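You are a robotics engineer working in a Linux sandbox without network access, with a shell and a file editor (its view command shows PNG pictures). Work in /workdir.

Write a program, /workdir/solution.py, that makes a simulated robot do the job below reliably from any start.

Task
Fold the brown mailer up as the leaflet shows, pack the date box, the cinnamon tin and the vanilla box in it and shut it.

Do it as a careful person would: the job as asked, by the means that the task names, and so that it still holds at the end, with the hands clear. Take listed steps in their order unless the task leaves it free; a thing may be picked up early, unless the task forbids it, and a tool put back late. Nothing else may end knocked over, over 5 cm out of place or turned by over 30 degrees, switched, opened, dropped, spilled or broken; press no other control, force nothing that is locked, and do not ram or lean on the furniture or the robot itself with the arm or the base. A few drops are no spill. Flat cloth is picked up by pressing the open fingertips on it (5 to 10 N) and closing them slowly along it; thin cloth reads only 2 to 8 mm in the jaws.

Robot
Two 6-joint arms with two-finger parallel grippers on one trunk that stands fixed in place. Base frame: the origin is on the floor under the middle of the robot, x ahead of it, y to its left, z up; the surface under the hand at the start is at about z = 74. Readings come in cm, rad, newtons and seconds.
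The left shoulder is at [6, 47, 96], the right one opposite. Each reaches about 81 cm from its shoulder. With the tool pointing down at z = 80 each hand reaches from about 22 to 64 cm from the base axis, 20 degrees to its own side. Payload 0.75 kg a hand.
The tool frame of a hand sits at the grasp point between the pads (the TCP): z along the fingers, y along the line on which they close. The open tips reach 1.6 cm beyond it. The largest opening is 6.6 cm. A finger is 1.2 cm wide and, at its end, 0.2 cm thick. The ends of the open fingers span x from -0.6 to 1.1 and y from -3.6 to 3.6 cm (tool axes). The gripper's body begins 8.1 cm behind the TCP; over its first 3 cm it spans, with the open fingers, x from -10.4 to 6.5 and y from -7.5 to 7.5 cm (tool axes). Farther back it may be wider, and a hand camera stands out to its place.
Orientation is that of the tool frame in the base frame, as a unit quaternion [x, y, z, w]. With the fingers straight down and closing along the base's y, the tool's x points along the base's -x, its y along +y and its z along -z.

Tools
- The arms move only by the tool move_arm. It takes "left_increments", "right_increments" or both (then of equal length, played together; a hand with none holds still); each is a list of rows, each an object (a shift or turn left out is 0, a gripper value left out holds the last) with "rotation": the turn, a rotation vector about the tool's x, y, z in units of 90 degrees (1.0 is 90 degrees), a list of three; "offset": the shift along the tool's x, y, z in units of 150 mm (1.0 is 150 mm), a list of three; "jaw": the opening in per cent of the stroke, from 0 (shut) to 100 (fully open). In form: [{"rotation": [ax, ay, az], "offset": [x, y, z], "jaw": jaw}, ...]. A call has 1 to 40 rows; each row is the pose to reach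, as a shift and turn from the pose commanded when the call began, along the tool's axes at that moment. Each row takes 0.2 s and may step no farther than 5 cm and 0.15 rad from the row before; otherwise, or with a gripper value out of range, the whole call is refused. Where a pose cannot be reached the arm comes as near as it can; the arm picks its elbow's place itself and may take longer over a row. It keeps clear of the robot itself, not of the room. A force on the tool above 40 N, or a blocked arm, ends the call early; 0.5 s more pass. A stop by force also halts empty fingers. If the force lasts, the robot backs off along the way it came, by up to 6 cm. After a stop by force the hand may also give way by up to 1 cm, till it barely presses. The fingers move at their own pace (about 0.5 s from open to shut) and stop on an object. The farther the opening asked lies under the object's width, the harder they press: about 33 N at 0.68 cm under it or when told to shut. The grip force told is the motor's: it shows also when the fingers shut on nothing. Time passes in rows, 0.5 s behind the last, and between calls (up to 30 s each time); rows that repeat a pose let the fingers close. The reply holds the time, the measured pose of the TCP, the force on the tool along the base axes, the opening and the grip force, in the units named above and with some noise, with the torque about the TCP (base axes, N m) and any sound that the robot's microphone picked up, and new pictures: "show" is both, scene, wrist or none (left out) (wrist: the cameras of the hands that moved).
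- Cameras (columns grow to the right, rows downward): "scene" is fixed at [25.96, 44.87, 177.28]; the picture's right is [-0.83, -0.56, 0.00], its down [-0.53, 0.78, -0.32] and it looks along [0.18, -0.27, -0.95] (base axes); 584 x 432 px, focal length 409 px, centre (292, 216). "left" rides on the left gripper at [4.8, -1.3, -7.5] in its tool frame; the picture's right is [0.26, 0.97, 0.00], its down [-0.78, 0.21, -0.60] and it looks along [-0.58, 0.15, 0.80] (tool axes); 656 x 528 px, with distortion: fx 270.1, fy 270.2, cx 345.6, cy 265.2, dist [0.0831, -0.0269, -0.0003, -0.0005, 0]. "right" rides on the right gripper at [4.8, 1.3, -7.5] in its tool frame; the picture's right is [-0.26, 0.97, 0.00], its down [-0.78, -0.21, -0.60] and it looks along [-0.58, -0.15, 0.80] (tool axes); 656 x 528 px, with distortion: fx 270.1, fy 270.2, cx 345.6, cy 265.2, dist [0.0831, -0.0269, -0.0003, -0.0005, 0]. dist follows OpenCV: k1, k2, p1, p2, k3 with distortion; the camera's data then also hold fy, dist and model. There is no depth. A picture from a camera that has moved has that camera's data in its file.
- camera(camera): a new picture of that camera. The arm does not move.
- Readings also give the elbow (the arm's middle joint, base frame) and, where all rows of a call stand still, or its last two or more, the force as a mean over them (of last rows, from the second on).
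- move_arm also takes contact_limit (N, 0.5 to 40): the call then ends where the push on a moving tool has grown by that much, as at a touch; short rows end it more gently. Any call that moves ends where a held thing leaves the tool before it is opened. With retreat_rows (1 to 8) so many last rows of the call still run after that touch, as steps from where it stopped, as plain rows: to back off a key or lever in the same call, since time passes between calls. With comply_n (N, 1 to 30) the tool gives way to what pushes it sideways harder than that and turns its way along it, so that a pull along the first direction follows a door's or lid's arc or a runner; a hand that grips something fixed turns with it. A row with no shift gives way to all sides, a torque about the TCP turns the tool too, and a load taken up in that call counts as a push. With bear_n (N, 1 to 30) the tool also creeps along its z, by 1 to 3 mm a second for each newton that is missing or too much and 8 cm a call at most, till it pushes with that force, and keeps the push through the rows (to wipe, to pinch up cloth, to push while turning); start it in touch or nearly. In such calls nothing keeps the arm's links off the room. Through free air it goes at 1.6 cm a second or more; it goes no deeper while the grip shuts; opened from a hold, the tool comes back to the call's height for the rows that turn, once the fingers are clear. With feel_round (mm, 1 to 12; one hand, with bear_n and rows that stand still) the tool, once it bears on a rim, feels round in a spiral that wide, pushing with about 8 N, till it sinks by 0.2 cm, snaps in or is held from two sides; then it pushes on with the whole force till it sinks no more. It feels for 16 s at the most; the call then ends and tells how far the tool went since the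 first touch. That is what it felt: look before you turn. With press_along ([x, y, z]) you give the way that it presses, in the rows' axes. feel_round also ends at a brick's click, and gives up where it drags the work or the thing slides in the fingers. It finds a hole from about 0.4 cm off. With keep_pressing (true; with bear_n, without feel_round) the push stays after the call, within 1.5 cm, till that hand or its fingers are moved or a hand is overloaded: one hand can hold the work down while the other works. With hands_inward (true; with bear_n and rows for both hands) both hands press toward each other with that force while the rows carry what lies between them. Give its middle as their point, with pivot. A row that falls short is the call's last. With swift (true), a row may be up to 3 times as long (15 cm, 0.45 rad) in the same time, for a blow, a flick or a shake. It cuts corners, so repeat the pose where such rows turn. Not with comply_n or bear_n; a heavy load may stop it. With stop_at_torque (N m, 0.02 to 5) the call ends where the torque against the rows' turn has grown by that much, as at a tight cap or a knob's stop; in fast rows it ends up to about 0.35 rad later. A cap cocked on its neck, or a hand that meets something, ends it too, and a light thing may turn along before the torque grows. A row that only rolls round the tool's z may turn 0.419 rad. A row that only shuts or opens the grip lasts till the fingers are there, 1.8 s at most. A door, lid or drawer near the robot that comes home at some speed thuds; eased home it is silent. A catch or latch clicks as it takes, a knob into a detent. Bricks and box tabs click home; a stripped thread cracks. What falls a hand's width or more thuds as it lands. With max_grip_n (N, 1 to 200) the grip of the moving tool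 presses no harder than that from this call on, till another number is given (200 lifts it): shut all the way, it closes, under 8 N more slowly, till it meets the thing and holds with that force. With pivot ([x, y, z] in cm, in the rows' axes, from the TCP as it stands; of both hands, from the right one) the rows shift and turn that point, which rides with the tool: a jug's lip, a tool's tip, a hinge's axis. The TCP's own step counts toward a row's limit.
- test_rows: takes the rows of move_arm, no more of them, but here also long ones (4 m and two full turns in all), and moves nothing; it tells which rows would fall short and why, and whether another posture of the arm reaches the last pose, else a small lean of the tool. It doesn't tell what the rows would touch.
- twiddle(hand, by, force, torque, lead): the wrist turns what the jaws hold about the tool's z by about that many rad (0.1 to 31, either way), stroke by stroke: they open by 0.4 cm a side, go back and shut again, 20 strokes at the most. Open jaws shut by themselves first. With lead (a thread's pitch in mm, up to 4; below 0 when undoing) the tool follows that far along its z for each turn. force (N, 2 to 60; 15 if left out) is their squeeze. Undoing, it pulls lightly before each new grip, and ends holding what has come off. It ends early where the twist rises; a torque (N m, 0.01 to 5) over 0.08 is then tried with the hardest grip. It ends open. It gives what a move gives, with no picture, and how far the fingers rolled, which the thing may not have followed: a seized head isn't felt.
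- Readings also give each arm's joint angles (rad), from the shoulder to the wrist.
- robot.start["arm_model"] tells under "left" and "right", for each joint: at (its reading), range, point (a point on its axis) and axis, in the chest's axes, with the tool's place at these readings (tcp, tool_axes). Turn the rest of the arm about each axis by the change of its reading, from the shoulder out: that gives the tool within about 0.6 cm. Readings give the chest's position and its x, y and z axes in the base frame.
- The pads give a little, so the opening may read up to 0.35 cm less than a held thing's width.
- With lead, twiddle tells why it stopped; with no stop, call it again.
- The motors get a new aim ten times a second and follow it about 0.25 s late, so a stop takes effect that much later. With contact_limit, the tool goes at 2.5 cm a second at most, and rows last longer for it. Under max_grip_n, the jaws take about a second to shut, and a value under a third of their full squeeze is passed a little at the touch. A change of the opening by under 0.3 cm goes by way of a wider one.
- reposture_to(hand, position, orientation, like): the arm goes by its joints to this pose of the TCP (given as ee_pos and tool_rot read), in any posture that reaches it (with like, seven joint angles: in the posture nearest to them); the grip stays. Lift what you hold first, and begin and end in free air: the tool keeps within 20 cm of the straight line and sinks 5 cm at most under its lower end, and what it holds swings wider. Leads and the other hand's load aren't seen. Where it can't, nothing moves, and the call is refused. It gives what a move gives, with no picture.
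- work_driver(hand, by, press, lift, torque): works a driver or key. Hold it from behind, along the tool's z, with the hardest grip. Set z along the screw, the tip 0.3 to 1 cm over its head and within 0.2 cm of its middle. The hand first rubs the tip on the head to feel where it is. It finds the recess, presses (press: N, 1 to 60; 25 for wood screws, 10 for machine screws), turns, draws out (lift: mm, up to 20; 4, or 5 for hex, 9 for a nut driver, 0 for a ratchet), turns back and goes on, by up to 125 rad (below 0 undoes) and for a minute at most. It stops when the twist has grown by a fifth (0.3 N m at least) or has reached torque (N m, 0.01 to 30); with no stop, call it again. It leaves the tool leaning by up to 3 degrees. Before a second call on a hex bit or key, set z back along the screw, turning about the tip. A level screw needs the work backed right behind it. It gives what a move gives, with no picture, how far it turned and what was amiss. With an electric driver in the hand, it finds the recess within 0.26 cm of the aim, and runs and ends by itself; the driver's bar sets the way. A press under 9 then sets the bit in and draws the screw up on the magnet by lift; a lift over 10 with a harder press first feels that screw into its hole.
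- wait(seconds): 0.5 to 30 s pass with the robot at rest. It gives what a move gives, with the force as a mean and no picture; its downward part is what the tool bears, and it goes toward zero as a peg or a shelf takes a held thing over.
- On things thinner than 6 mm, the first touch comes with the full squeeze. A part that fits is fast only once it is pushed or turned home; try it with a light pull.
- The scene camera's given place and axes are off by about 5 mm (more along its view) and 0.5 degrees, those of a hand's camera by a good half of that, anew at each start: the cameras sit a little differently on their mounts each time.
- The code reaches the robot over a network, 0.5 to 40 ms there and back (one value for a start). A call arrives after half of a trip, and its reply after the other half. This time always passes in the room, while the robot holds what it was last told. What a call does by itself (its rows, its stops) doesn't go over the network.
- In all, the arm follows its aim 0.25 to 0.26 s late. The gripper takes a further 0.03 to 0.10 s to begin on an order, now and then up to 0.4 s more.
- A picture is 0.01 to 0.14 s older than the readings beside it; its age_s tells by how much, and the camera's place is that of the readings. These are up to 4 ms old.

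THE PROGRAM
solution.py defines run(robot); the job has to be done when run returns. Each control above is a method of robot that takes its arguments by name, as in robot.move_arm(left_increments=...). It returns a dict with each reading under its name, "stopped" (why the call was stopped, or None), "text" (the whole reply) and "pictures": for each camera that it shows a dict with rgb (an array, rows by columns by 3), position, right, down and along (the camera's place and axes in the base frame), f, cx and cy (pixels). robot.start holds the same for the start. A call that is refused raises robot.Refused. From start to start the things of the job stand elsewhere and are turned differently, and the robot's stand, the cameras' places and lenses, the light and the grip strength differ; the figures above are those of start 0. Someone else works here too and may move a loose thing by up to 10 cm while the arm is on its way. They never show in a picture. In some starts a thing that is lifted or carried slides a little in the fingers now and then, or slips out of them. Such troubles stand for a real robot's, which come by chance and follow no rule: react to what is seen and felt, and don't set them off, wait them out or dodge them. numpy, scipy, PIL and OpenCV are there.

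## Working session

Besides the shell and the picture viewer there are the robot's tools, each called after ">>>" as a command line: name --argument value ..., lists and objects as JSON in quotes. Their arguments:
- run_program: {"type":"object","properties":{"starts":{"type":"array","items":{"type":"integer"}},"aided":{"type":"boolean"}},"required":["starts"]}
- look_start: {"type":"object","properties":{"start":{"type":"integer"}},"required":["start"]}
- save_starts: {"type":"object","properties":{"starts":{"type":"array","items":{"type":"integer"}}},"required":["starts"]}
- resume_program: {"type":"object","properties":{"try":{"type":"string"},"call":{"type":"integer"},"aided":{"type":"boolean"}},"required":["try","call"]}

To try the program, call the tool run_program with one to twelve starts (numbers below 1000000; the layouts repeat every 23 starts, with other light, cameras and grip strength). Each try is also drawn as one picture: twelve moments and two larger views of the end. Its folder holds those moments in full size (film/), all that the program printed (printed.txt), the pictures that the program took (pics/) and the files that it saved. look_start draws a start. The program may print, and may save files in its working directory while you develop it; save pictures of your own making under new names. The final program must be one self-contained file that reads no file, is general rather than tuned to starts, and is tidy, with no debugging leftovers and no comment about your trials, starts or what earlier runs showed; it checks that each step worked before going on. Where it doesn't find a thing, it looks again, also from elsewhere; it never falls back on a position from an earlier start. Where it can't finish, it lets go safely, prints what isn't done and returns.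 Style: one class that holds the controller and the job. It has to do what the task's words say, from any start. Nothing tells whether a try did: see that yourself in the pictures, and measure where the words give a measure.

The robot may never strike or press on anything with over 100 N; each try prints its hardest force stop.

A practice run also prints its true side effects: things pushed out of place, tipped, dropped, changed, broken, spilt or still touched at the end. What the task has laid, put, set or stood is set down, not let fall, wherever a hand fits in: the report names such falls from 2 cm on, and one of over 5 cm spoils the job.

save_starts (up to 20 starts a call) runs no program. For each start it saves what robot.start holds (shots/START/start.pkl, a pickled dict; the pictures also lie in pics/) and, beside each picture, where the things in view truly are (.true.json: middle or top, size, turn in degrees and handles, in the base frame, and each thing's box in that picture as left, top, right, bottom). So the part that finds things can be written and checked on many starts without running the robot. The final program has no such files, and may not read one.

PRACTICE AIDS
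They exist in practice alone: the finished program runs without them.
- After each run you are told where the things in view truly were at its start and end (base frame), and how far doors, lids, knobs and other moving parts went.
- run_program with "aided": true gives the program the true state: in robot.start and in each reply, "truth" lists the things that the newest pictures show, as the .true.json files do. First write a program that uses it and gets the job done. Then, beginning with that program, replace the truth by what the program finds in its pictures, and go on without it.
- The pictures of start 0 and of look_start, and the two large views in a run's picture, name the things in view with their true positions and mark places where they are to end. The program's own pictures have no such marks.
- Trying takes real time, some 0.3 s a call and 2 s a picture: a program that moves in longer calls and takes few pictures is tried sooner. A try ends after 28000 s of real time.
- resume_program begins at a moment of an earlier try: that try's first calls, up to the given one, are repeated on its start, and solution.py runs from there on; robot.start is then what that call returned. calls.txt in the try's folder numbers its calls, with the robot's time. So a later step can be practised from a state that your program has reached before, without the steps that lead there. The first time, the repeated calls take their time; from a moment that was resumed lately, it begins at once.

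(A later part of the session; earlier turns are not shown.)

```bash
cd /workdir && sed -n 285,340p src/p7_job.py; cat src/p4_track.py
```

```text
        self.follow("left", steps[1:4], step=0.8, hold=1)
        self.move("right", holding, push=-15 * UP, step=1, hold=1)
        self.assume(resting)
        steps = next(self.vetted("left", self.flap_plans(side), margin=-1))["steps"]
        self.follow("left", steps[5:], step=1, hold=1)
        self.robot.wait(seconds=6)
        self.follow("left", steps[-2:5:-1], step=1.5)
        self.withdraw("left")
        self.park("left")
        self.folds[outer] = 42
        self.observe(outer, "back")
        require(self.folds[outer] > 25, f"the {side} flap is not raised")

    def heard(self, sound):
        return sum(line.count(sound) for line in self.reply["text"].splitlines() if line.startswith("heard"))

    def roll_side(self, side):
        """Rolls a side's inner wall over the ears and works its tabs into their slots."""
        creases = side_creases(side)
        if self.folds[creases[0]] < 80:
            steps = self.begin("left", self.roll_plans(side), -0.5)
            self.follow("left", steps[:6], step=1.2)
            self.follow("left", steps[6:13], step=0.8, hold=1)
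        else:
            self.follow("left", self.begin("left", self.wall_plans(side), -0.5)[:1])
        straddling = functools.partial(self.straddling, side, self.aimed("left"))
        self.drive({"left": [(straddling(3.4, 3), np.zeros(3), 3), (straddling(3.5, 2), np.zeros(3), 2)]}, 0.45)
        clicks = self.heard("click")
        self.move("left", straddling(3.6, 1.5), jaw=0, step=0.4, hold=3)
        for lean, jaw in ((4, 0), (-6, 0), (-12, 0), (-17, 0), (-12, 2.2), (-2, 1.7), (-2, 0), (-14, 0)):
            clicks += self.heard("click")
            if clicks < 2:
                self.move("left", straddling(3.6, 0.9, lean), jaw=jaw, step=0.4, hold=2)
            else:
                break
        self.move("left", straddling(3.6, 0.8), jaw=0, step=0.4, hold=1)
        self.note("left", f"rolled: clicks {clicks}")
        self.assume(dict(zip(creases, (90, 80, 100))))
        self.let_go("left")
        self.robot.wait(seconds=6)
        self.observe_side(side)
        require(self.folds[creases[1]] + self.folds[creases[2]] > 165, f"the {side} wall is not locked")
        self.assume({**dict(zip(creases, (90, 80, 100))), f"{side} front ear": 90, f"{side} back ear": 90})
        self.locked.append(side)
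        self.assume({wall: 90 for wall in ("front", "back") if self.fixed(wall)})

    def right_back(self):
        """Pushes the back wall up till its ear lies low enough for the inner wall to come down over it. It is left
        a little short of upright, or the wing would be in the rising side's way."""
        for frame, *_ in self.begin("left", self.righting_plans(), 0):
            if self.folds["back"] < UPRIGHT - 0.7:
                self.move("left", frame, step=0.8, hold=1)
                self.observe("back")
        self.withdraw("left")
        self.park("left")
        self.observe("back")

    # ------------------------------------------------------------------------------ following the folding

    @staticmethod
    def colours(view):
        """Hue (higher for card than for wood), warmth and brightness of a picture."""
        red, green, blue = np.moveaxis(view["log"], -1, 0)
        return 0.7 * (green - blue) - (red - green), red - blue, green

    def learn_tints(self, view):
        """Notes the colours of the flat blank and of the table around it."""
        points, normals = self.blank_edges()
        card, wood = (np.median([sample(image, project(view, place(self.box, points + out * normals)))
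                                 for image in self.colours(view)], axis=1) for out in (-1.2, 1.5))
        self.tints = (*card, max(card[0] - wood[0], 0.04))

    def cues(self, view):
        """Two images of double size: how much each pixel is like card, and like an edge. Both are 0 on the arms."""
        (hue, warmth, light), (card_hue, card_warmth, card_light, contrast) = self.colours(view), self.tints
        grey = (warmth < card_warmth - 0.22) & (light < card_light) | (light < card_light - 1.5)
        free = 1 - cv2.dilate(grey.astype(np.float32), cv2.getStructuringElement(cv2.MORPH_ELLIPSE, (5, 5)))
        card = np.minimum.reduce([1.2 + 2 * (hue - card_hue) / contrast, 3 - np.abs(warmth - card_warmth - 0.1) / 0.12,
                                  3 - (hue - card_hue) / 0.05])
        shade = np.log(cv2.GaussianBlur(view["rgb"].astype(np.float32).mean(2), (0, 0), 0.5) + 4)
        steepness = np.log(np.hypot(*np.gradient(shade)) + 0.015)
        edge = cv2.GaussianBlur(steepness, (0, 0), 0.8) - cv2.GaussianBlur(steepness, (0, 0), 3.0)
        return [cv2.resize(image * free, None, fx=2, fy=2) for image in (np.clip(card, -1, 1), edge)]

    @staticmethod
    def drawing(view, box, folds):
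        """The mailer in a picture of double size, with 1 on its faces and 2 on its edges, and where that part lies."""
        frames = panel_frames(folds)
        shapes = [place(box @ frames[name], corners) for name, corners in PANEL_CORNERS.items()]
        shapes.sort(key=lambda shape: shape[:, 2].min() + shape[:, 2].max())
        pixels = 2 * project(view, np.vstack(shapes)) + 0.5
        size = 2 * np.array(view["rgb"].shape[1::-1])
        low, high = np.clip(pixels.min(0) - 3, 0, size - 1).astype(int), np.clip(pixels.max(0) + 4, 1, size).astype(int)
        canvas = np.zeros((high - low)[::-1], np.uint8)
        for outline in np.split(np.int32(16 * (pixels - low) + 0.5), np.cumsum([len(shape) for shape in shapes])[:-1]):
            cv2.fillConvexPoly(canvas, outline, 1, shift=4)
            cv2.polylines(canvas, [outline], True, 2, 2, shift=4)
        return canvas, np.s_[low[1]:high[1], low[0]:high[0]]

    def likeness(self, view, cues, box, folds):
        canvas, part = self.drawing(view, box, folds)
        return 0.25 * cues[0][part][canvas > 0].sum() + cues[1][part][canvas == 2].sum()

    def fit_mailer(self, view, creases=(), aloft=False):
        """The mailer's state as a view has it. The named creases may stand at any angle, and a loose back wall may
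        have given a little. A mailer that no hand holds may have been moved; one that is aloft may be tilted."""
        cues = self.cues(view)
        names = [name for name in PANELS if name in creases or name == "back" and not (self.lies_flat(name) or self.fixed(name))]
        start = self.box if aloft else on_table(*footing(self.box))
        if not self.held:
            changes = itertools.product(range(-12, 13, 3), range(-12, 13, 3), np.radians(range(-24, 25, 12)))
            start = max((on_table(*footing(start) + change) for change in changes),
                        key=lambda box: self.likeness(view, (cues[0], cues[1] / 4), box, self.folds))
        usual = np.array([0, 0, 0, 0, 0] + [self.folds[name] for name in names])
        spread = np.array([1, 1, 4, 8 * aloft, 4 * aloft] + [6 if name in creases else 2 for name in names])

        def state(values):
            box = shift((*values[:2], 0)) @ start @ turn(UP, values[2]) @ nudge(np.r_[0, 0, 0, np.radians(values[3:5]), 0])
            box = shift((TABLE - place(box, PANEL_CORNERS["floor"] * (1, 1, 0))[:, 2].min()) * UP) @ box
            return box, {**self.folds, **dict(zip(names, values[5:]))}

        def corners(values):
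            box, frames = state(values)[0], panel_frames(state(values)[1])
            return project(view, np.vstack([place(box @ frames[name], PANEL_CORNERS[name]) for name in PANELS])).ravel()

        def best_of(trials, blur):
            blurred = cues[0], edges[blur]
            return max(trials, key=lambda trial: self.likeness(view, blurred, *state(trial))
                       - 12 * np.log1p(((trial - usual) / (spread + 1e-9)) ** 2).sum())

        rounds = ((5, 6), (3, 3), (1.5, 1.5), (0.7, 0.7), (0.1, 0.3))
        edges = {blur: cv2.GaussianBlur(cues[1], (0, 0), blur) * (1 + blur / 3) for blur, _ in rounds}
        values, units = usual, np.diag(spread)[spread > 0]
        for blur, step in rounds:
            for name in creases if 0.5 < blur < 5 else ():
                chosen = np.arange(len(usual)) == 5 + names.index(name)
                angles = np.arange(*crease_range(name), 3.0)
                values = best_of([values, *(np.where(chosen, angle, values) for angle in angles)], blur)
            effects = np.array([corners(values + 0.01 * way) - corners(values) for way in units]) / 0.01
            evened = np.linalg.inv(effects @ effects.T + 8 * np.eye(len(units)))
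            for mix in np.vstack([np.eye(len(units)), evened / np.diag(evened)[:, None]]):
                stride = min(step / np.abs(mix @ effects).max(), 1) * mix @ units
                values = best_of(values + np.outer((0, 1, -1, 2, -2), stride), blur)
        box, folds = state(values)
        canvas, part = self.drawing(view, box, folds)
        require((cues[0][part][canvas > 0] > 0).mean() > 0.3, "the mailer is not to be seen")
        return dict(folds, box=box)

    def fixed(self, name):
        """Whether locked walls hold a crease."""
        if name in ("floor", "front", "back"):
            return name == "floor" or len(self.locked) == 2
        return name.split()[0] in self.locked and not name.endswith("wing")

    def observe(self, *creases, aloft=False):
        """Looks how the mailer stands. A pinched panel is mostly hidden, but it lies between the pads."""
        self.assume(self.fit_mailer(self.look("scene"), creases, aloft))
        for hand, name in self.held.items():
            if not self.fixed(name):
                *closing, normal = self.panel(name)[:3, :3].T @ self.here(hand)[:3, 1]
                self.folds[name] -= np.degrees(np.arctan(np.dot(closing, PANELS[name][2]) / normal))

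    def observe_side(self, side):
        """Looks whether a side that has been rolled stands in the mailer, or how far it has sprung open."""
        view = self.look("scene")
        cues, seen = self.cues(view), self.fit_mailer(view)
        shapes = [*itertools.product(range(39, 64, 3), range(0, 121, 6)), *itertools.product((87, 90, 93), range(132, 187, 6))]
        states = ({**seen, **dict(zip(side_creases(side), (outer, 0.45 * curl, 0.55 * curl)))} for outer, curl in shapes)
        self.assume(max(states, key=lambda state: self.likeness(view, cues, state["box"], state)))

    def observe_lid(self):
        """Looks how the lid and its flap stand. From behind, a lower lid looks much like a mailer that stands
        farther off, so each distance is tried in turn."""
        view = self.look("scene")
        cues, seen = self.cues(view), self.fit_mailer(view, ("lid", "flap"))

        def score(state):
            return self.likeness(view, cues, state["box"], state)

        def best_at(offset):
            state = dict(seen, box=seen["box"] @ shift((0, offset, 0)))
            for lid, flap in ((3, -3), (0, 4), (1, -1), (0, 1)):
                state = max((dict(state, lid=np.clip(state["lid"] + k * lid, -4, 92),
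                                  flap=np.clip(state["flap"] + k * flap, 0, 115)) for k in range(-7, 8)), key=score)
            return state

        self.assume(max(map(best_at, np.arange(-3, 3.1, 0.2)), key=score))

    # ---------------------------------------------------------------------------------------- the goods

    @staticmethod
    def patches(view, image, height, low=(15, -58), high=(67, 45), cell=0.15):
        """The outlines (x, y) of the patches where an image is positive, laid on a plane at this height."""
        x, y = np.meshgrid(*(np.arange(a, b, cell) for a, b in zip(low, high)))
        mask = np.uint8(sample(image, project(view, np.stack([x, y, np.full_like(x, height)], -1))) > 0)
        mask = cv2.morphologyEx(mask, cv2.MORPH_CLOSE, np.ones((3, 3)))
        mask = cv2.morphologyEx(mask, cv2.MORPH_OPEN, np.ones((2, 2)))
        return [np.float32(outline[:, 0] * cell + low) for outline in cv2.findContours(mask, cv2.RETR_EXTERNAL, cv2.CHAIN_APPROX_NONE)[0]]

    def whiteness(self, view):
        """An image that is positive where a view is white."""
        _, warmth, light = self.colours(view)
        return np.minimum(self.tints[1] - 0.15 - warmth, light - self.tints[2] + 0.15)

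    @staticmethod
    def good_colour(view, name):
        """An image that is positive where a view has a good's colour: orange, red or purple."""
        red, green, blue = np.moveaxis(view["log"], -1, 0)
        redness, yellowness, lit = red - green, green - blue, view["log"].max(2) - np.percentile(red, 95)
        return np.minimum.reduce({
            "date box": [redness - 0.28 - np.maximum(np.abs(redness - yellowness) - 0.15, 0), lit + 0.9],
            "cinnamon tin": [redness - 0.1 - 1.5 * np.abs(yellowness - 0.03), lit + 1.6],
            "vanilla box": [redness + 0.05, -yellowness - 0.1, lit + 2.0]}[name])

    def find_good(self, view, name, foot):
        """The pose of a good that stands at this height and is wholly in view, or None."""
        colour, (length, width, height) = self.good_colour(view, name), GOODS[name]
        for least in (0, 0.05, 0.1, 0.16):
            for outline in sorted(self.patches(view, colour - least, foot + height / 2), key=cv2.contourArea)[:-9:-1]:
                middle, sides, angle = cv2.minAreaRect(outline)
                if (-0.8 < max(sides) - length < 2 and -0.6 < min(sides) - width < 2
                        and cv2.contourArea(cv2.convexHull(outline)) > 0.85 * np.prod(sides)):
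                    return shift((foot - TABLE) * UP) @ on_table(*middle, np.radians(angle + 90 * (sides[1] > sides[0])))
        return None

    def fit_good(self, name, frame, spread):
        """Refines a good's pose, by about these shifts and turns, in a picture from the right hand.
        Returns it, or None if the good isn't there."""
        view = self.look("right")
        mask = np.uint8(self.good_colour(view, name) > 0.12)
        outlines = cv2.findContours(cv2.morphologyEx(mask, cv2.MORPH_OPEN, np.ones((3, 3))), cv2.RETR_EXTERNAL, cv2.CHAIN_APPROX_SIMPLE)[0]
        cue = np.where(view["rgb"].max(2) < 45, 0, -1).astype(np.float32)
        for outline in outlines:
            if cv2.contourArea(outline) > 150:
                cv2.fillConvexPoly(cue, cv2.convexHull(outline), 1)

        def covered(trial):
            outline = cv2.convexHull(np.int32(project(view, place(trial, good_points(name))) / 2))
            return cue[::2, ::2][cv2.fillConvexPoly(np.zeros_like(mask[::2, ::2]), outline, 1) > 0]

        ways = np.diag(spread)[np.array(spread) > 0]
        ways = [*ways, *(a + sign * b for a, b in itertools.combinations(ways, 2) for sign in (1, -1))]
        for step, way in itertools.product((1, 0.5, 0.5, 0.25, 0.12), ways):
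            frame = max((frame @ nudge(k * step * way) for k in (0, 1, -1)), key=lambda trial: covered(trial).sum())
        seen = covered(frame)
        return frame if (seen > 0).sum() > max(3 * (seen < 0).sum(), 200) else None

    def find_goods(self):
        """Finds the white board and the goods that are still to be packed, on it or beside it."""
        view = self.look("scene")
        patches = self.patches(view, self.whiteness(view), TABLE + BOARD)
        require(patches, "the goods' board is not to be seen")
        board = cv2.boxPoints(cv2.minAreaRect(max(patches, key=cv2.contourArea)))
        self.goods = {}
        for name, foot in itertools.product(GOODS, (TABLE + BOARD, TABLE)):
            spot = None if name in self.packed or name in self.goods else self.find_good(view, name, foot)
            if spot is not None and (cv2.pointPolygonTest(board, tuple(spot[:2, 3]), False) > 0) == (foot > TABLE):
                self.goods[name] = spot
        rim = np.vstack([np.c_[board, np.zeros(4)], along_edges([*board, board[0]], 2)[0]])
        points = [np.linspace(rim, rim.mean(0), 6).reshape(-1, 3) + (TABLE + BOARD) * UP, rim + (TABLE + 0.15) * UP]
        points += [place(spot, good_points(name)) for name, spot in self.goods.items()]
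        self.clutter = np.vstack([balls(np.vstack(points)), self.fixtures])

    def find_fixtures(self, view):
        """Finds the white things that stand beyond the blank and to its left, such as a basket and the leaflet."""
        outlines = self.patches(view, self.whiteness(view), TABLE + BASKET, (44, 20), (76, 68), 0.3)
        rims = [outline[::7] for outline in outlines if cv2.arcLength(outline, True) > 25]
        self.fixtures = np.array([(*spot, TABLE + BASKET - depth, 2.0) for rim in rims for spot in rim
                                  for depth in (0, 3, 6)]).reshape(-1, 4)
```

```bash
cd /workdir && cat src/p1_arm.py src/p3_way.py
```

```text
class MailerPacker:
    """The controller of the two arms, and the job."""

    def __init__(self, robot):
        self.robot = robot
        self.reply = robot.start
        self.shoulder = {hand: np.array([6.0, -47.0 * SIDE[hand], 96.0]) for hand in HANDS}
        self.zero = {hand: np.zeros(6) for hand in HANDS}
        self.mount = {camera: np.zeros(6) for camera in HANDS + ("scene",)}
        self.aim = {hand: self.joints(hand) for hand in HANDS}
        self.sent = {hand: self.forward(hand, self.aim[hand]) for hand in HANDS}
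        self.way = {hand: np.zeros(6) for hand in HANDS}
        self.push = {hand: np.zeros(3) for hand in HANDS}
        self.jaw = {hand: STROKE for hand in HANDS}
        self.tints = None
        self.box = None
        self.folds = {name: 0.0 for name in PANELS}
        self.fixtures = self.clutter = NOTHING
        self.worked = {EAR}
        self.held = {}
        self.stands = {}
        self.locked = []
        self.load = None
        self.goods = {}
        self.packed = []

    # ------------------------------------------------------------------------------------- kinematics

    def joints(self, hand):
        """The joint angles as they truly are."""
        return np.delete(self.reply[f"{hand}_joint angles"], 2) + self.zero[hand]

    def links(self, hand, q):
        """The tool's pose, and a point on each joint's axis with that axis."""
        sign, shoulder = SIDE[hand], self.shoulder[hand]
        base = about_z(sign * q[0])
        forearm = base @ about_y(q[1] + q[2])
        fork = forearm @ about_z(sign * q[3])
        flange = fork @ about_y(q[4]) @ about_z(sign * q[5])
        elbow = shoulder + base @ about_y(q[1]) @ UPPER_ARM
        wrist = elbow + FOREARM * forearm[:, 2]
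        points = np.array([shoulder, shoulder, elbow, wrist, wrist, wrist])
        axes = np.array([sign * UP, base[:, 1], base[:, 1], sign * forearm[:, 2], fork[:, 1], sign * flange[:, 2]])
        return pose(flange, wrist + HAND_LENGTH * flange[:, 2]), points, axes

    def forward(self, hand, q):
        return self.links(hand, q)[0]

    def postures(self, hand, target):
        """The two sets of joint angles that give a pose, one for each way of bending the wrist."""
        sign, upper = SIDE[hand], np.linalg.norm(UPPER_ARM)
        crank = np.arctan2(UPPER_ARM[0], UPPER_ARM[2])
        x, y, z = wrist = target[:3, 3] - HAND_LENGTH * target[:3, 2] - self.shoulder[hand]
        bend = np.arccos(np.clip((wrist @ wrist - upper ** 2 - FOREARM ** 2) / (2 * upper * FOREARM), -1, 1))
        lean = np.arctan2(np.hypot(x, y), z) - np.arctan2(FOREARM * np.sin(bend), upper + FOREARM * np.cos(bend))
        swing = np.arctan2(y, x)
        rest = (about_z(swing) @ about_y(lean + bend)).T @ target[:3, :3]
        return [np.array([sign * swing, lean - crank, bend + crank, sign * np.arctan2(k * rest[1, 2], k * rest[0, 2]),
                          k * np.arccos(np.clip(rest[2, 2], -1, 1)), sign * np.arctan2(k * rest[2, 1], -k * rest[2, 0])])
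                for k in (1, -1)]

    def track(self, hand, q, waypoints, step=2.5, angle=0.1):
        """The joint angles along straight lines through the waypoints, starting from `q`."""
        chain, last = [q], self.forward(hand, q)
        for waypoint in waypoints:
            for target in between(last, waypoint, step, angle):
                changes = [(option - chain[-1] + np.pi) % (2 * np.pi) - np.pi for option in self.postures(hand, target)]
                chain.append(chain[-1] + min(changes, key=lambda change: np.abs(change).sum()))
            last = waypoint
        return np.array(chain)

    @staticmethod
    def leeway(chain):
        """How far (rad) a track stays from the joints' limits and from a sudden swing of the wrist."""
        swing = np.abs(np.diff(chain, axis=0)).max(initial=0)
        return min((chain - LOW).min(), (HIGH - chain).min(), 0.7 - swing)

    def here(self, hand):
        """The tool's true pose."""
        return self.forward(hand, self.joints(hand))

    def reading(self, hand):
        """The tool's pose as the robot has it."""
        return self.forward(hand, self.joints(hand) - self.zero[hand])

    def aimed(self, hand):
        return self.forward(hand, self.aim[hand])

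    # ----------------------------------------------------------------------------------------- motion

    def order(self, hand, q, push):
        """The pose to command so that the soft joints come to `q` and the tool pushes with `push` (N)."""
        frame, points, axes = self.links(hand, q)
        torques = np.cross(axes, place(frame, TIP) - points) @ push / 100
        levers = np.cross(axes, place(frame, (0, 0, -12)) - points) @ -UP
        lag = SAG_PER_LEVER * levers - (FRICTION + FRICTION_PER_LEVER * np.abs(levers)) * self.way[hand]
        return self.forward(hand, q - self.zero[hand] - lag + torques / STIFFNESS)

    def steer(self, hand, q, moving=True):
        """Notes the way that each joint has been moving, which its friction works against."""
        self.way[hand] = np.clip(self.way[hand] + moving * (q - self.aim[hand]) / 0.002, -1, 1)
        self.aim[hand] = q

    def leg(self, hand, last, waypoint, force, jaw, step):
        """The poses and openings to command on a straight way; the push and the opening change evenly."""
        chain, orders = self.track(hand, self.aim[hand], [waypoint], step), [last]
        for q, part in zip(chain[1:], np.linspace(self.push[hand], force, len(chain))[1:]):
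            self.steer(hand, q)
            orders += between(orders[-1], self.order(hand, q, part), max(1.5 * step, 1.5), 0.14)
        openings = np.linspace(self.jaw[hand], jaw, len(orders))
        self.push[hand], self.jaw[hand] = np.array(force, float), float(jaw)
        return list(zip(orders, openings))[1:]

    def drive(self, ways, step=2.5, hold=0, **options):
        """Takes one hand, or both in step, through waypoints, each with a push and an opening."""
        for hand, way in ways.items():
            chain = self.track(hand, self.aim[hand], [goal[0] for goal in way], step)
            require((chain > LOW - 0.05).all() and (chain < HIGH + 0.04).all(), f"the {hand} hand cannot reach")
        orders = {hand: [(self.sent[hand], self.jaw[hand])] for hand in ways}
        for stage in zip(*ways.values()):
            legs = {hand: self.leg(hand, orders[hand][-1][0], *goal, step) for hand, goal in zip(ways, stage)}
            count = max(map(len, legs.values()))
            for hand, leg in legs.items():
                orders[hand] += [leg[k * len(leg) // count] for k in range(count)]
        self.play({hand: rows[1:] + rows[-1:] * hold for hand, rows in orders.items()}, options)

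    def move(self, hand, *waypoints, push=(0, 0, 0), jaw=None, **options):
        jaw = self.jaw[hand] if jaw is None else jaw
        self.drive({hand: [(frame, push, jaw) for frame in waypoints or [self.aimed(hand)]]}, **options)

    def play(self, orders, options):
        """Sends poses and openings as rows. A stop because card has left fingers that only push it does not count."""
        while any(orders.values()):
            rows = {hand: self.rows(self.sent[hand], part[:40]) for hand, part in orders.items()}
            count = min(map(len, rows.values()))
            self.reply = self.robot.move_arm(**{f"{hand}_increments": part[:count] for hand, part in rows.items()}, **options)
            stop = self.reply["stopped"] or ""
            slip = re.match(r"stopped in row (\d+) \((\w+) hand\): the held thing left", stop)
            if slip and list(orders) == [slip[2]] and slip[2] not in self.held and not self.load:
                pusher, holder, rest = slip[2], OTHER[slip[2]], orders[slip[2]][int(slip[1]) - 1:]
                wanted, self.sent = self.sent[holder], {hand: self.reading(hand) for hand in HANDS}
                self.play({holder: [(frame, self.jaw[holder]) for frame in between(self.sent[holder], wanted)]}, {})
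                orders = {pusher: [(frame, rest[0][1]) for frame in between(self.sent[pusher], rest[0][0])] + rest[1:]}
            elif stop or "out of reach" in self.reply["text"]:
                self.resume(HANDS if stop else orders)
                require(not stop, stop)
                return
            else:
                self.sent.update({hand: part[count - 1][0] for hand, part in orders.items()})
                orders = {hand: part[count:] for hand, part in orders.items()}

    @staticmethod
    def rows(start, orders):
        """The rows of one call, which ends before its turn comes near half a circle."""
        rows = []
        for frame, opening in orders:
            row = np.linalg.inv(start) @ frame
            spin = Rotation.from_matrix(row[:3, :3]).as_rotvec() / (np.pi / 2)
            rows.append({"offset": (row[:3, 3] / 15).tolist(), "rotation": spin.tolist(),
                         "jaw": float(np.clip(100 * opening / STROKE, 0, 100))})
            if np.linalg.norm(spin) > 1.6:
                break
        return rows

    def resume(self, hands):
        """After a stop the robot takes the poses that it reads as its commands."""
        for hand in hands:
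            self.aim[hand], self.sent[hand], self.push[hand] = self.joints(hand), self.reading(hand), np.zeros(3)

    def swing(self, hand, goal):
        """Goes to these joint angles by turning all joints evenly."""
        for q in np.linspace(self.aim[hand], goal, int(np.abs(goal - self.aim[hand]).max() / 1.0) + 2)[1:]:
            before = self.aim[hand], self.way[hand]
            self.steer(hand, q)
            target = self.order(hand, q, np.zeros(3))
            try:
                self.reply = self.robot.reposture_to(
                    hand=hand, position=target[:3, 3].tolist(), like=np.insert(q, 2, 0).tolist(),
                    orientation=Rotation.from_matrix(target[:3, :3]).as_quat().tolist())
            except self.robot.Refused:
                self.aim[hand], self.way[hand] = before
                raise
            self.sent[hand] = target
            if self.reply["stopped"]:
                self.resume(HANDS)
                raise RuntimeError(f"the {hand} arm was stopped on its way")

    # ------------------------------------------------------------------------------------ keeping clear

    def arm_points(self, hand, q, jaw):
        """The fingers, the rest of the hand and the arm's links, as balls."""
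        frame, joints, _ = self.links(hand, q)
        fingers, palm = (place(frame, np.vstack([half, half * (1, -1, 1)]))
                         for half in (FINGER[0] + (0, jaw / 2, 0), np.vstack([part[0] for part in PALM])))
        links = np.vstack([np.linspace(joints[3], joints[2], 8), np.linspace(joints[2], joints[0], 8)])
        return balls(fingers), balls(palm), balls(links, ARM_RADIUS)

    def panel(self, name, state={}):
        """Where a panel of the blank's drawing is. A state may name other folds and another place of the box."""
        return state.get("box", self.box) @ panel_frames({**self.folds, **state})[name]

    def card_points(self, state={}, names=PANELS):
        """Points all over these panels of the mailer."""
        if self.box is None or not names:
            return NOTHING
        box, frames = state.get("box", self.box), panel_frames({**self.folds, **state})
        return balls(np.vstack([place(box @ frames[name], PANEL_POINTS[name]) for name in names]), CARD / 2)

    def assume(self, state):
        self.box = state.get("box", self.box)
        self.folds = {name: state.get(name, angle) for name, angle in self.folds.items()}

    @contextlib.contextmanager
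    def imagining(self, state):
        before = dict(self.folds, box=self.box)
        self.assume(state)
        try:
            yield
        finally:
            self.assume(before)

    def surroundings(self, hand):
        """All that a hand must keep off besides the mailer."""
        other = OTHER[hand]
        return np.vstack([self.clutter, *self.arm_points(other, self.aim[other], self.jaw[other])])

    def clearance(self, hand, q, jaw, things, touched=NOTHING):
        """How near (cm) the arm comes to the table, the stand and things; the fingers may meet `touched`."""
        frame = self.forward(hand, q)

        def gap(others, solids, inner):
            local = (others[:, :3] - frame[:3, 3]) @ frame[:3, :3]
            near = np.abs(local + (0, 0, 10)).max(1) < 22
            local = local[near]
            local[:, 1] = np.abs(local[:, 1]) - inner
            return min(((planes[:, :3] @ local.T + planes[:, 3:]).max(0) - others[near, 3]).min(initial=9)
                       for _, planes in solids)

        fingers, palm, links = self.arm_points(hand, q, jaw)
        body = balls(self.shoulder[hand] - np.outer((0, 5, 10), UP), BODY_RADIUS)
        everything = np.vstack([things, touched])
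        parts = np.vstack([fingers, palm, links[:12]])
        stand = np.hypot(np.maximum(parts[:, 0] - STAND_FRONT, 0), np.maximum(parts[:, 2] - STAND_TOP, 0))
        tall = everything[everything[:, 2] + everything[:, 3] > links[:, 2].min() - 9]
        arm = cdist(links[:, :3], tall[:, :3]) - tall[:, 3] - ARM_RADIUS
        return min(gap(things, [FINGER], jaw / 2), gap(everything, PALM, 0), 5 * gap(body, PALM, 0), arm.min(initial=9),
                   (stand - parts[:, 3]).min() - 0.5, palm[:, 2].min() - TABLE, links[:, 2].min() - ARM_RADIUS - TABLE,
                   fingers[:, 2].min() - TABLE + 3 * (len(touched) > 0))

    def travel(self, hand, goal):
        """Takes the arm to these joint angles by a way that is clear."""
        things, start = np.vstack([self.surroundings(hand), self.card_points()]), self.aim[hand]

        def room(q):
            gap = self.clearance(hand, q, self.jaw[hand], things)
            if hand == "right" and self.load:
                points = place(self.forward(hand, q) @ self.load["in hand"], good_points(self.load["name"]))
                gap = min(gap, (cdist(points, things[:, :3]) - things[:, 3]).min() - 0.5, points[:, 2].min() - TABLE)
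            return gap

        def clear(a, b):
            for q in np.linspace(a, b, int(np.abs(b - a).max() / 0.05) + 2):
                margins = [end + 4 * np.abs(q - at).max() for end, at in zip(ends, (start, goal))]
                if room(q) < min(2.5, *margins):
                    return False
            return True

        ends = [room(q) - 0.3 for q in (start, goal)]
        raised = [[q - (0, lift, 0, 0, 0, 0) for q in (start, goal)] for lift in (0.15, 0.3, 0.5, 0.8)]
        routes = [[]] + [route for pair in raised for route in (pair[:1], pair[1:], pair)]
        chance = np.random.default_rng(0)
        routes += [[np.clip(q + chance.normal(0, (0.25, 0.25, 0.3, 0.5, 0.5, 0.5)), LOW + 0.1, HIGH - 0.1)
                    for q in raised[k % 4]] for k in range(300)]
        for route in routes:
            stops = [self.aim[hand], *route, goal]
            if all(q[1] > -0.85 for q in route) and all(clear(a, b) for a, b in zip(stops, stops[1:])):
                with contextlib.suppress(self.robot.Refused):
                    for q in stops[1:]:
                        self.swing(hand, q)
                    return
        raise RuntimeError(f"the {hand} arm has no clear way")

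    def card_gap(self, state):
        """How near (cm) the mailer comes to the stand and to the goods on their board."""
        points = self.card_points(state)[:, :3]
        stand = np.hypot(np.maximum(points[:, 0] - STAND_FRONT, 0),
                         np.maximum(np.maximum(points[:, 2] - STAND_TOP, STAND_BOTTOM - points[:, 2]), 0))
        return min(stand.min(), cKDTree(points).query(self.clutter[:, :3], distance_upper_bound=9)[0].min(initial=9))

    def vetted(self, hand, plans, things=None, margin=0.8):
        """Those plans that the arm can follow clear of everything, each with its joint angles. A plan has steps:
        a tool pose, an opening and the mailer's state. It names the panels that the fingers touch, and may say
        that it goes on from given joint angles, and which poses must be in reach later."""
        things = self.surroundings(hand) if things is None else things
        for plan in plans:
            path, jaws, states = zip(*plan["steps"])
            touch = plan.get("touch", ())
            rest = plan.get("avoid", [name for name in PANELS if name not in touch])
            if "from" in plan:
                chains = [self.track(hand, plan["from"], path, 99, 9)[1:]]
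            else:
                chains = [self.track(hand, q, path[1:], 99, 9) for q in self.postures(hand, path[0])
                          if self.leeway(q[None]) > 0.03]
            chains = [chain for chain in chains if self.leeway(chain) > 0.03
                      and self.leeway(self.track(hand, chain[-1], plan.get("later", ()), 5, 0.25)) > 0.03]
            chains.sort(key=lambda chain: 0.02 * np.abs(chain[0] - self.aim[hand]).sum() - min(self.leeway(chain), 0.3))
            for chain in chains:
                if all(self.clearance(hand, q, jaw, np.vstack([things, self.card_points(state, rest)]),
                                      self.card_points(state, touch)) > margin
                       for q, jaw, state in list(zip(chain, jaws, states))[::-1]):
                    yield dict(plan, chain=chain, path=path)
                    break

    def feasible(self, hand, plans, margin):
        """The first plan that the arm could follow with the other arm out of the way, or None."""
        return next(self.vetted(hand, plans, self.clutter, margin), None)

    def approach(self, hand, plans, things=None):
        """Goes to the start of the first plan that the arm can follow, and returns it."""
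        for plan in self.vetted(hand, plans, things):
            self.travel(hand, plan["chain"][0])
            return plan
        raise RuntimeError(f"the {hand} hand cannot get to its work")

    @staticmethod
    def stay_at(frame):
        return {"steps": [(frame, STROKE, {})]}

    def follow(self, hand, steps, **options):
        self.follow_all({hand: steps}, **options)

    def follow_all(self, plans, **options):
        """Takes one hand or both through steps of their plans."""
        self.worked.update(name for steps in plans.values() for _, _, state in steps for name in state)
        self.drive({hand: [(frame, state.get("push", np.zeros(3)), jaw) for frame, jaw, state in steps]
                    for hand, steps in plans.items()}, **options)
        for steps in plans.values():
            self.assume(steps[-1][2])

    def bearing(self, hand, point):
        """The heading (degrees) from the shoulder to a point."""
        x, y, _ = point - self.shoulder[hand]
        return np.degrees(np.arctan2(y, x))

    def park(self, hand):
        """Takes the hand aside, out of the scene camera's view of the work."""
        self.approach(hand, [self.stay_at(tool((32, -60 * SIDE[hand], TABLE + 26), -25 * SIDE[hand], 5))])

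    # ------------------------------------------------------------------------------------ calibration

    def viewpoints(self, hand, target, roll, tilt, height):
        """Tool poses from which the hand's camera looks at a point on the table, or as near it as it can."""
        axis = np.array([-0.58, -0.15 * SIDE[hand], 0.8])
        home = unit((self.shoulder[hand] - target) * (1, 1, 0))
        for back in (0, 5, 10, 15, 20, -6, -12):
            for swerve in (0, 25, -25):
                frame = tool(target + back * home + height * UP, self.bearing(hand, target) + swerve, tilt, roll)
                eye, sight = place(frame, (4.8, 0, -7.5)), frame[:3, :3] @ axis
                seen = eye + sight * (eye[2] - TABLE) / max(-sight[2], 0.6)
                yield self.stay_at(shift((target + back * home - seen) * (1, 1, 0)) @ frame)

    def calibrate(self):
        """Learns where hands and cameras truly are from pictures of the flat blank."""
        stations = ((0, 0, 16, 4), (75, 20, 12, 8), (0, 25, 12, 14), (-75, 35, 10, 0), (-70, 0, 16, 12),
                    (0, -15, 12, -3), (90, 45, 12, 2))
        for hand in HANDS:
            self.move(hand, jaw=STROKE)
            self.park(hand)
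        sightings, fingers = [self.find_blank()], []
        for hand in HANDS:
            views = []
            for roll, tilt, height, v in stations:
                try:
                    self.approach(hand, self.viewpoints(hand, place(self.box, (0, v, 0)), roll, tilt, height))
                except RuntimeError:
                    continue
                views.append(self.look(hand))
                yaw = footing(self.box)[2]
                frame = self.search_blank(views[-1], self.box[:2, 3], 8, yaw + np.radians(np.arange(-12, 13, 2)))
                match = self.fit_blank(views[-1], frame, np.array([1, 1, 1, 0.05, 0.05, 0.05]))[1]
                if len(match[0]) > 60:
                    sightings.append((views[-1], match))
            require(len(views) > 2, f"the {hand} hand cannot get over the blank")
            fingers.append((views[0], self.match_fingers(views)))
            self.park(hand)
        before = self.box
        sightings.append(self.find_blank())
        require(np.abs(place(self.box, PANEL_POINTS["lid"]) - place(before, PANEL_POINTS["lid"])).max() < 0.5, "the blank has been moved")
        require(self.adjust(sightings, fingers) < 1.2, "the cameras do not agree")
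        self.find_fixtures(self.posed(sightings[-1][0]))
        self.find_goods()
```

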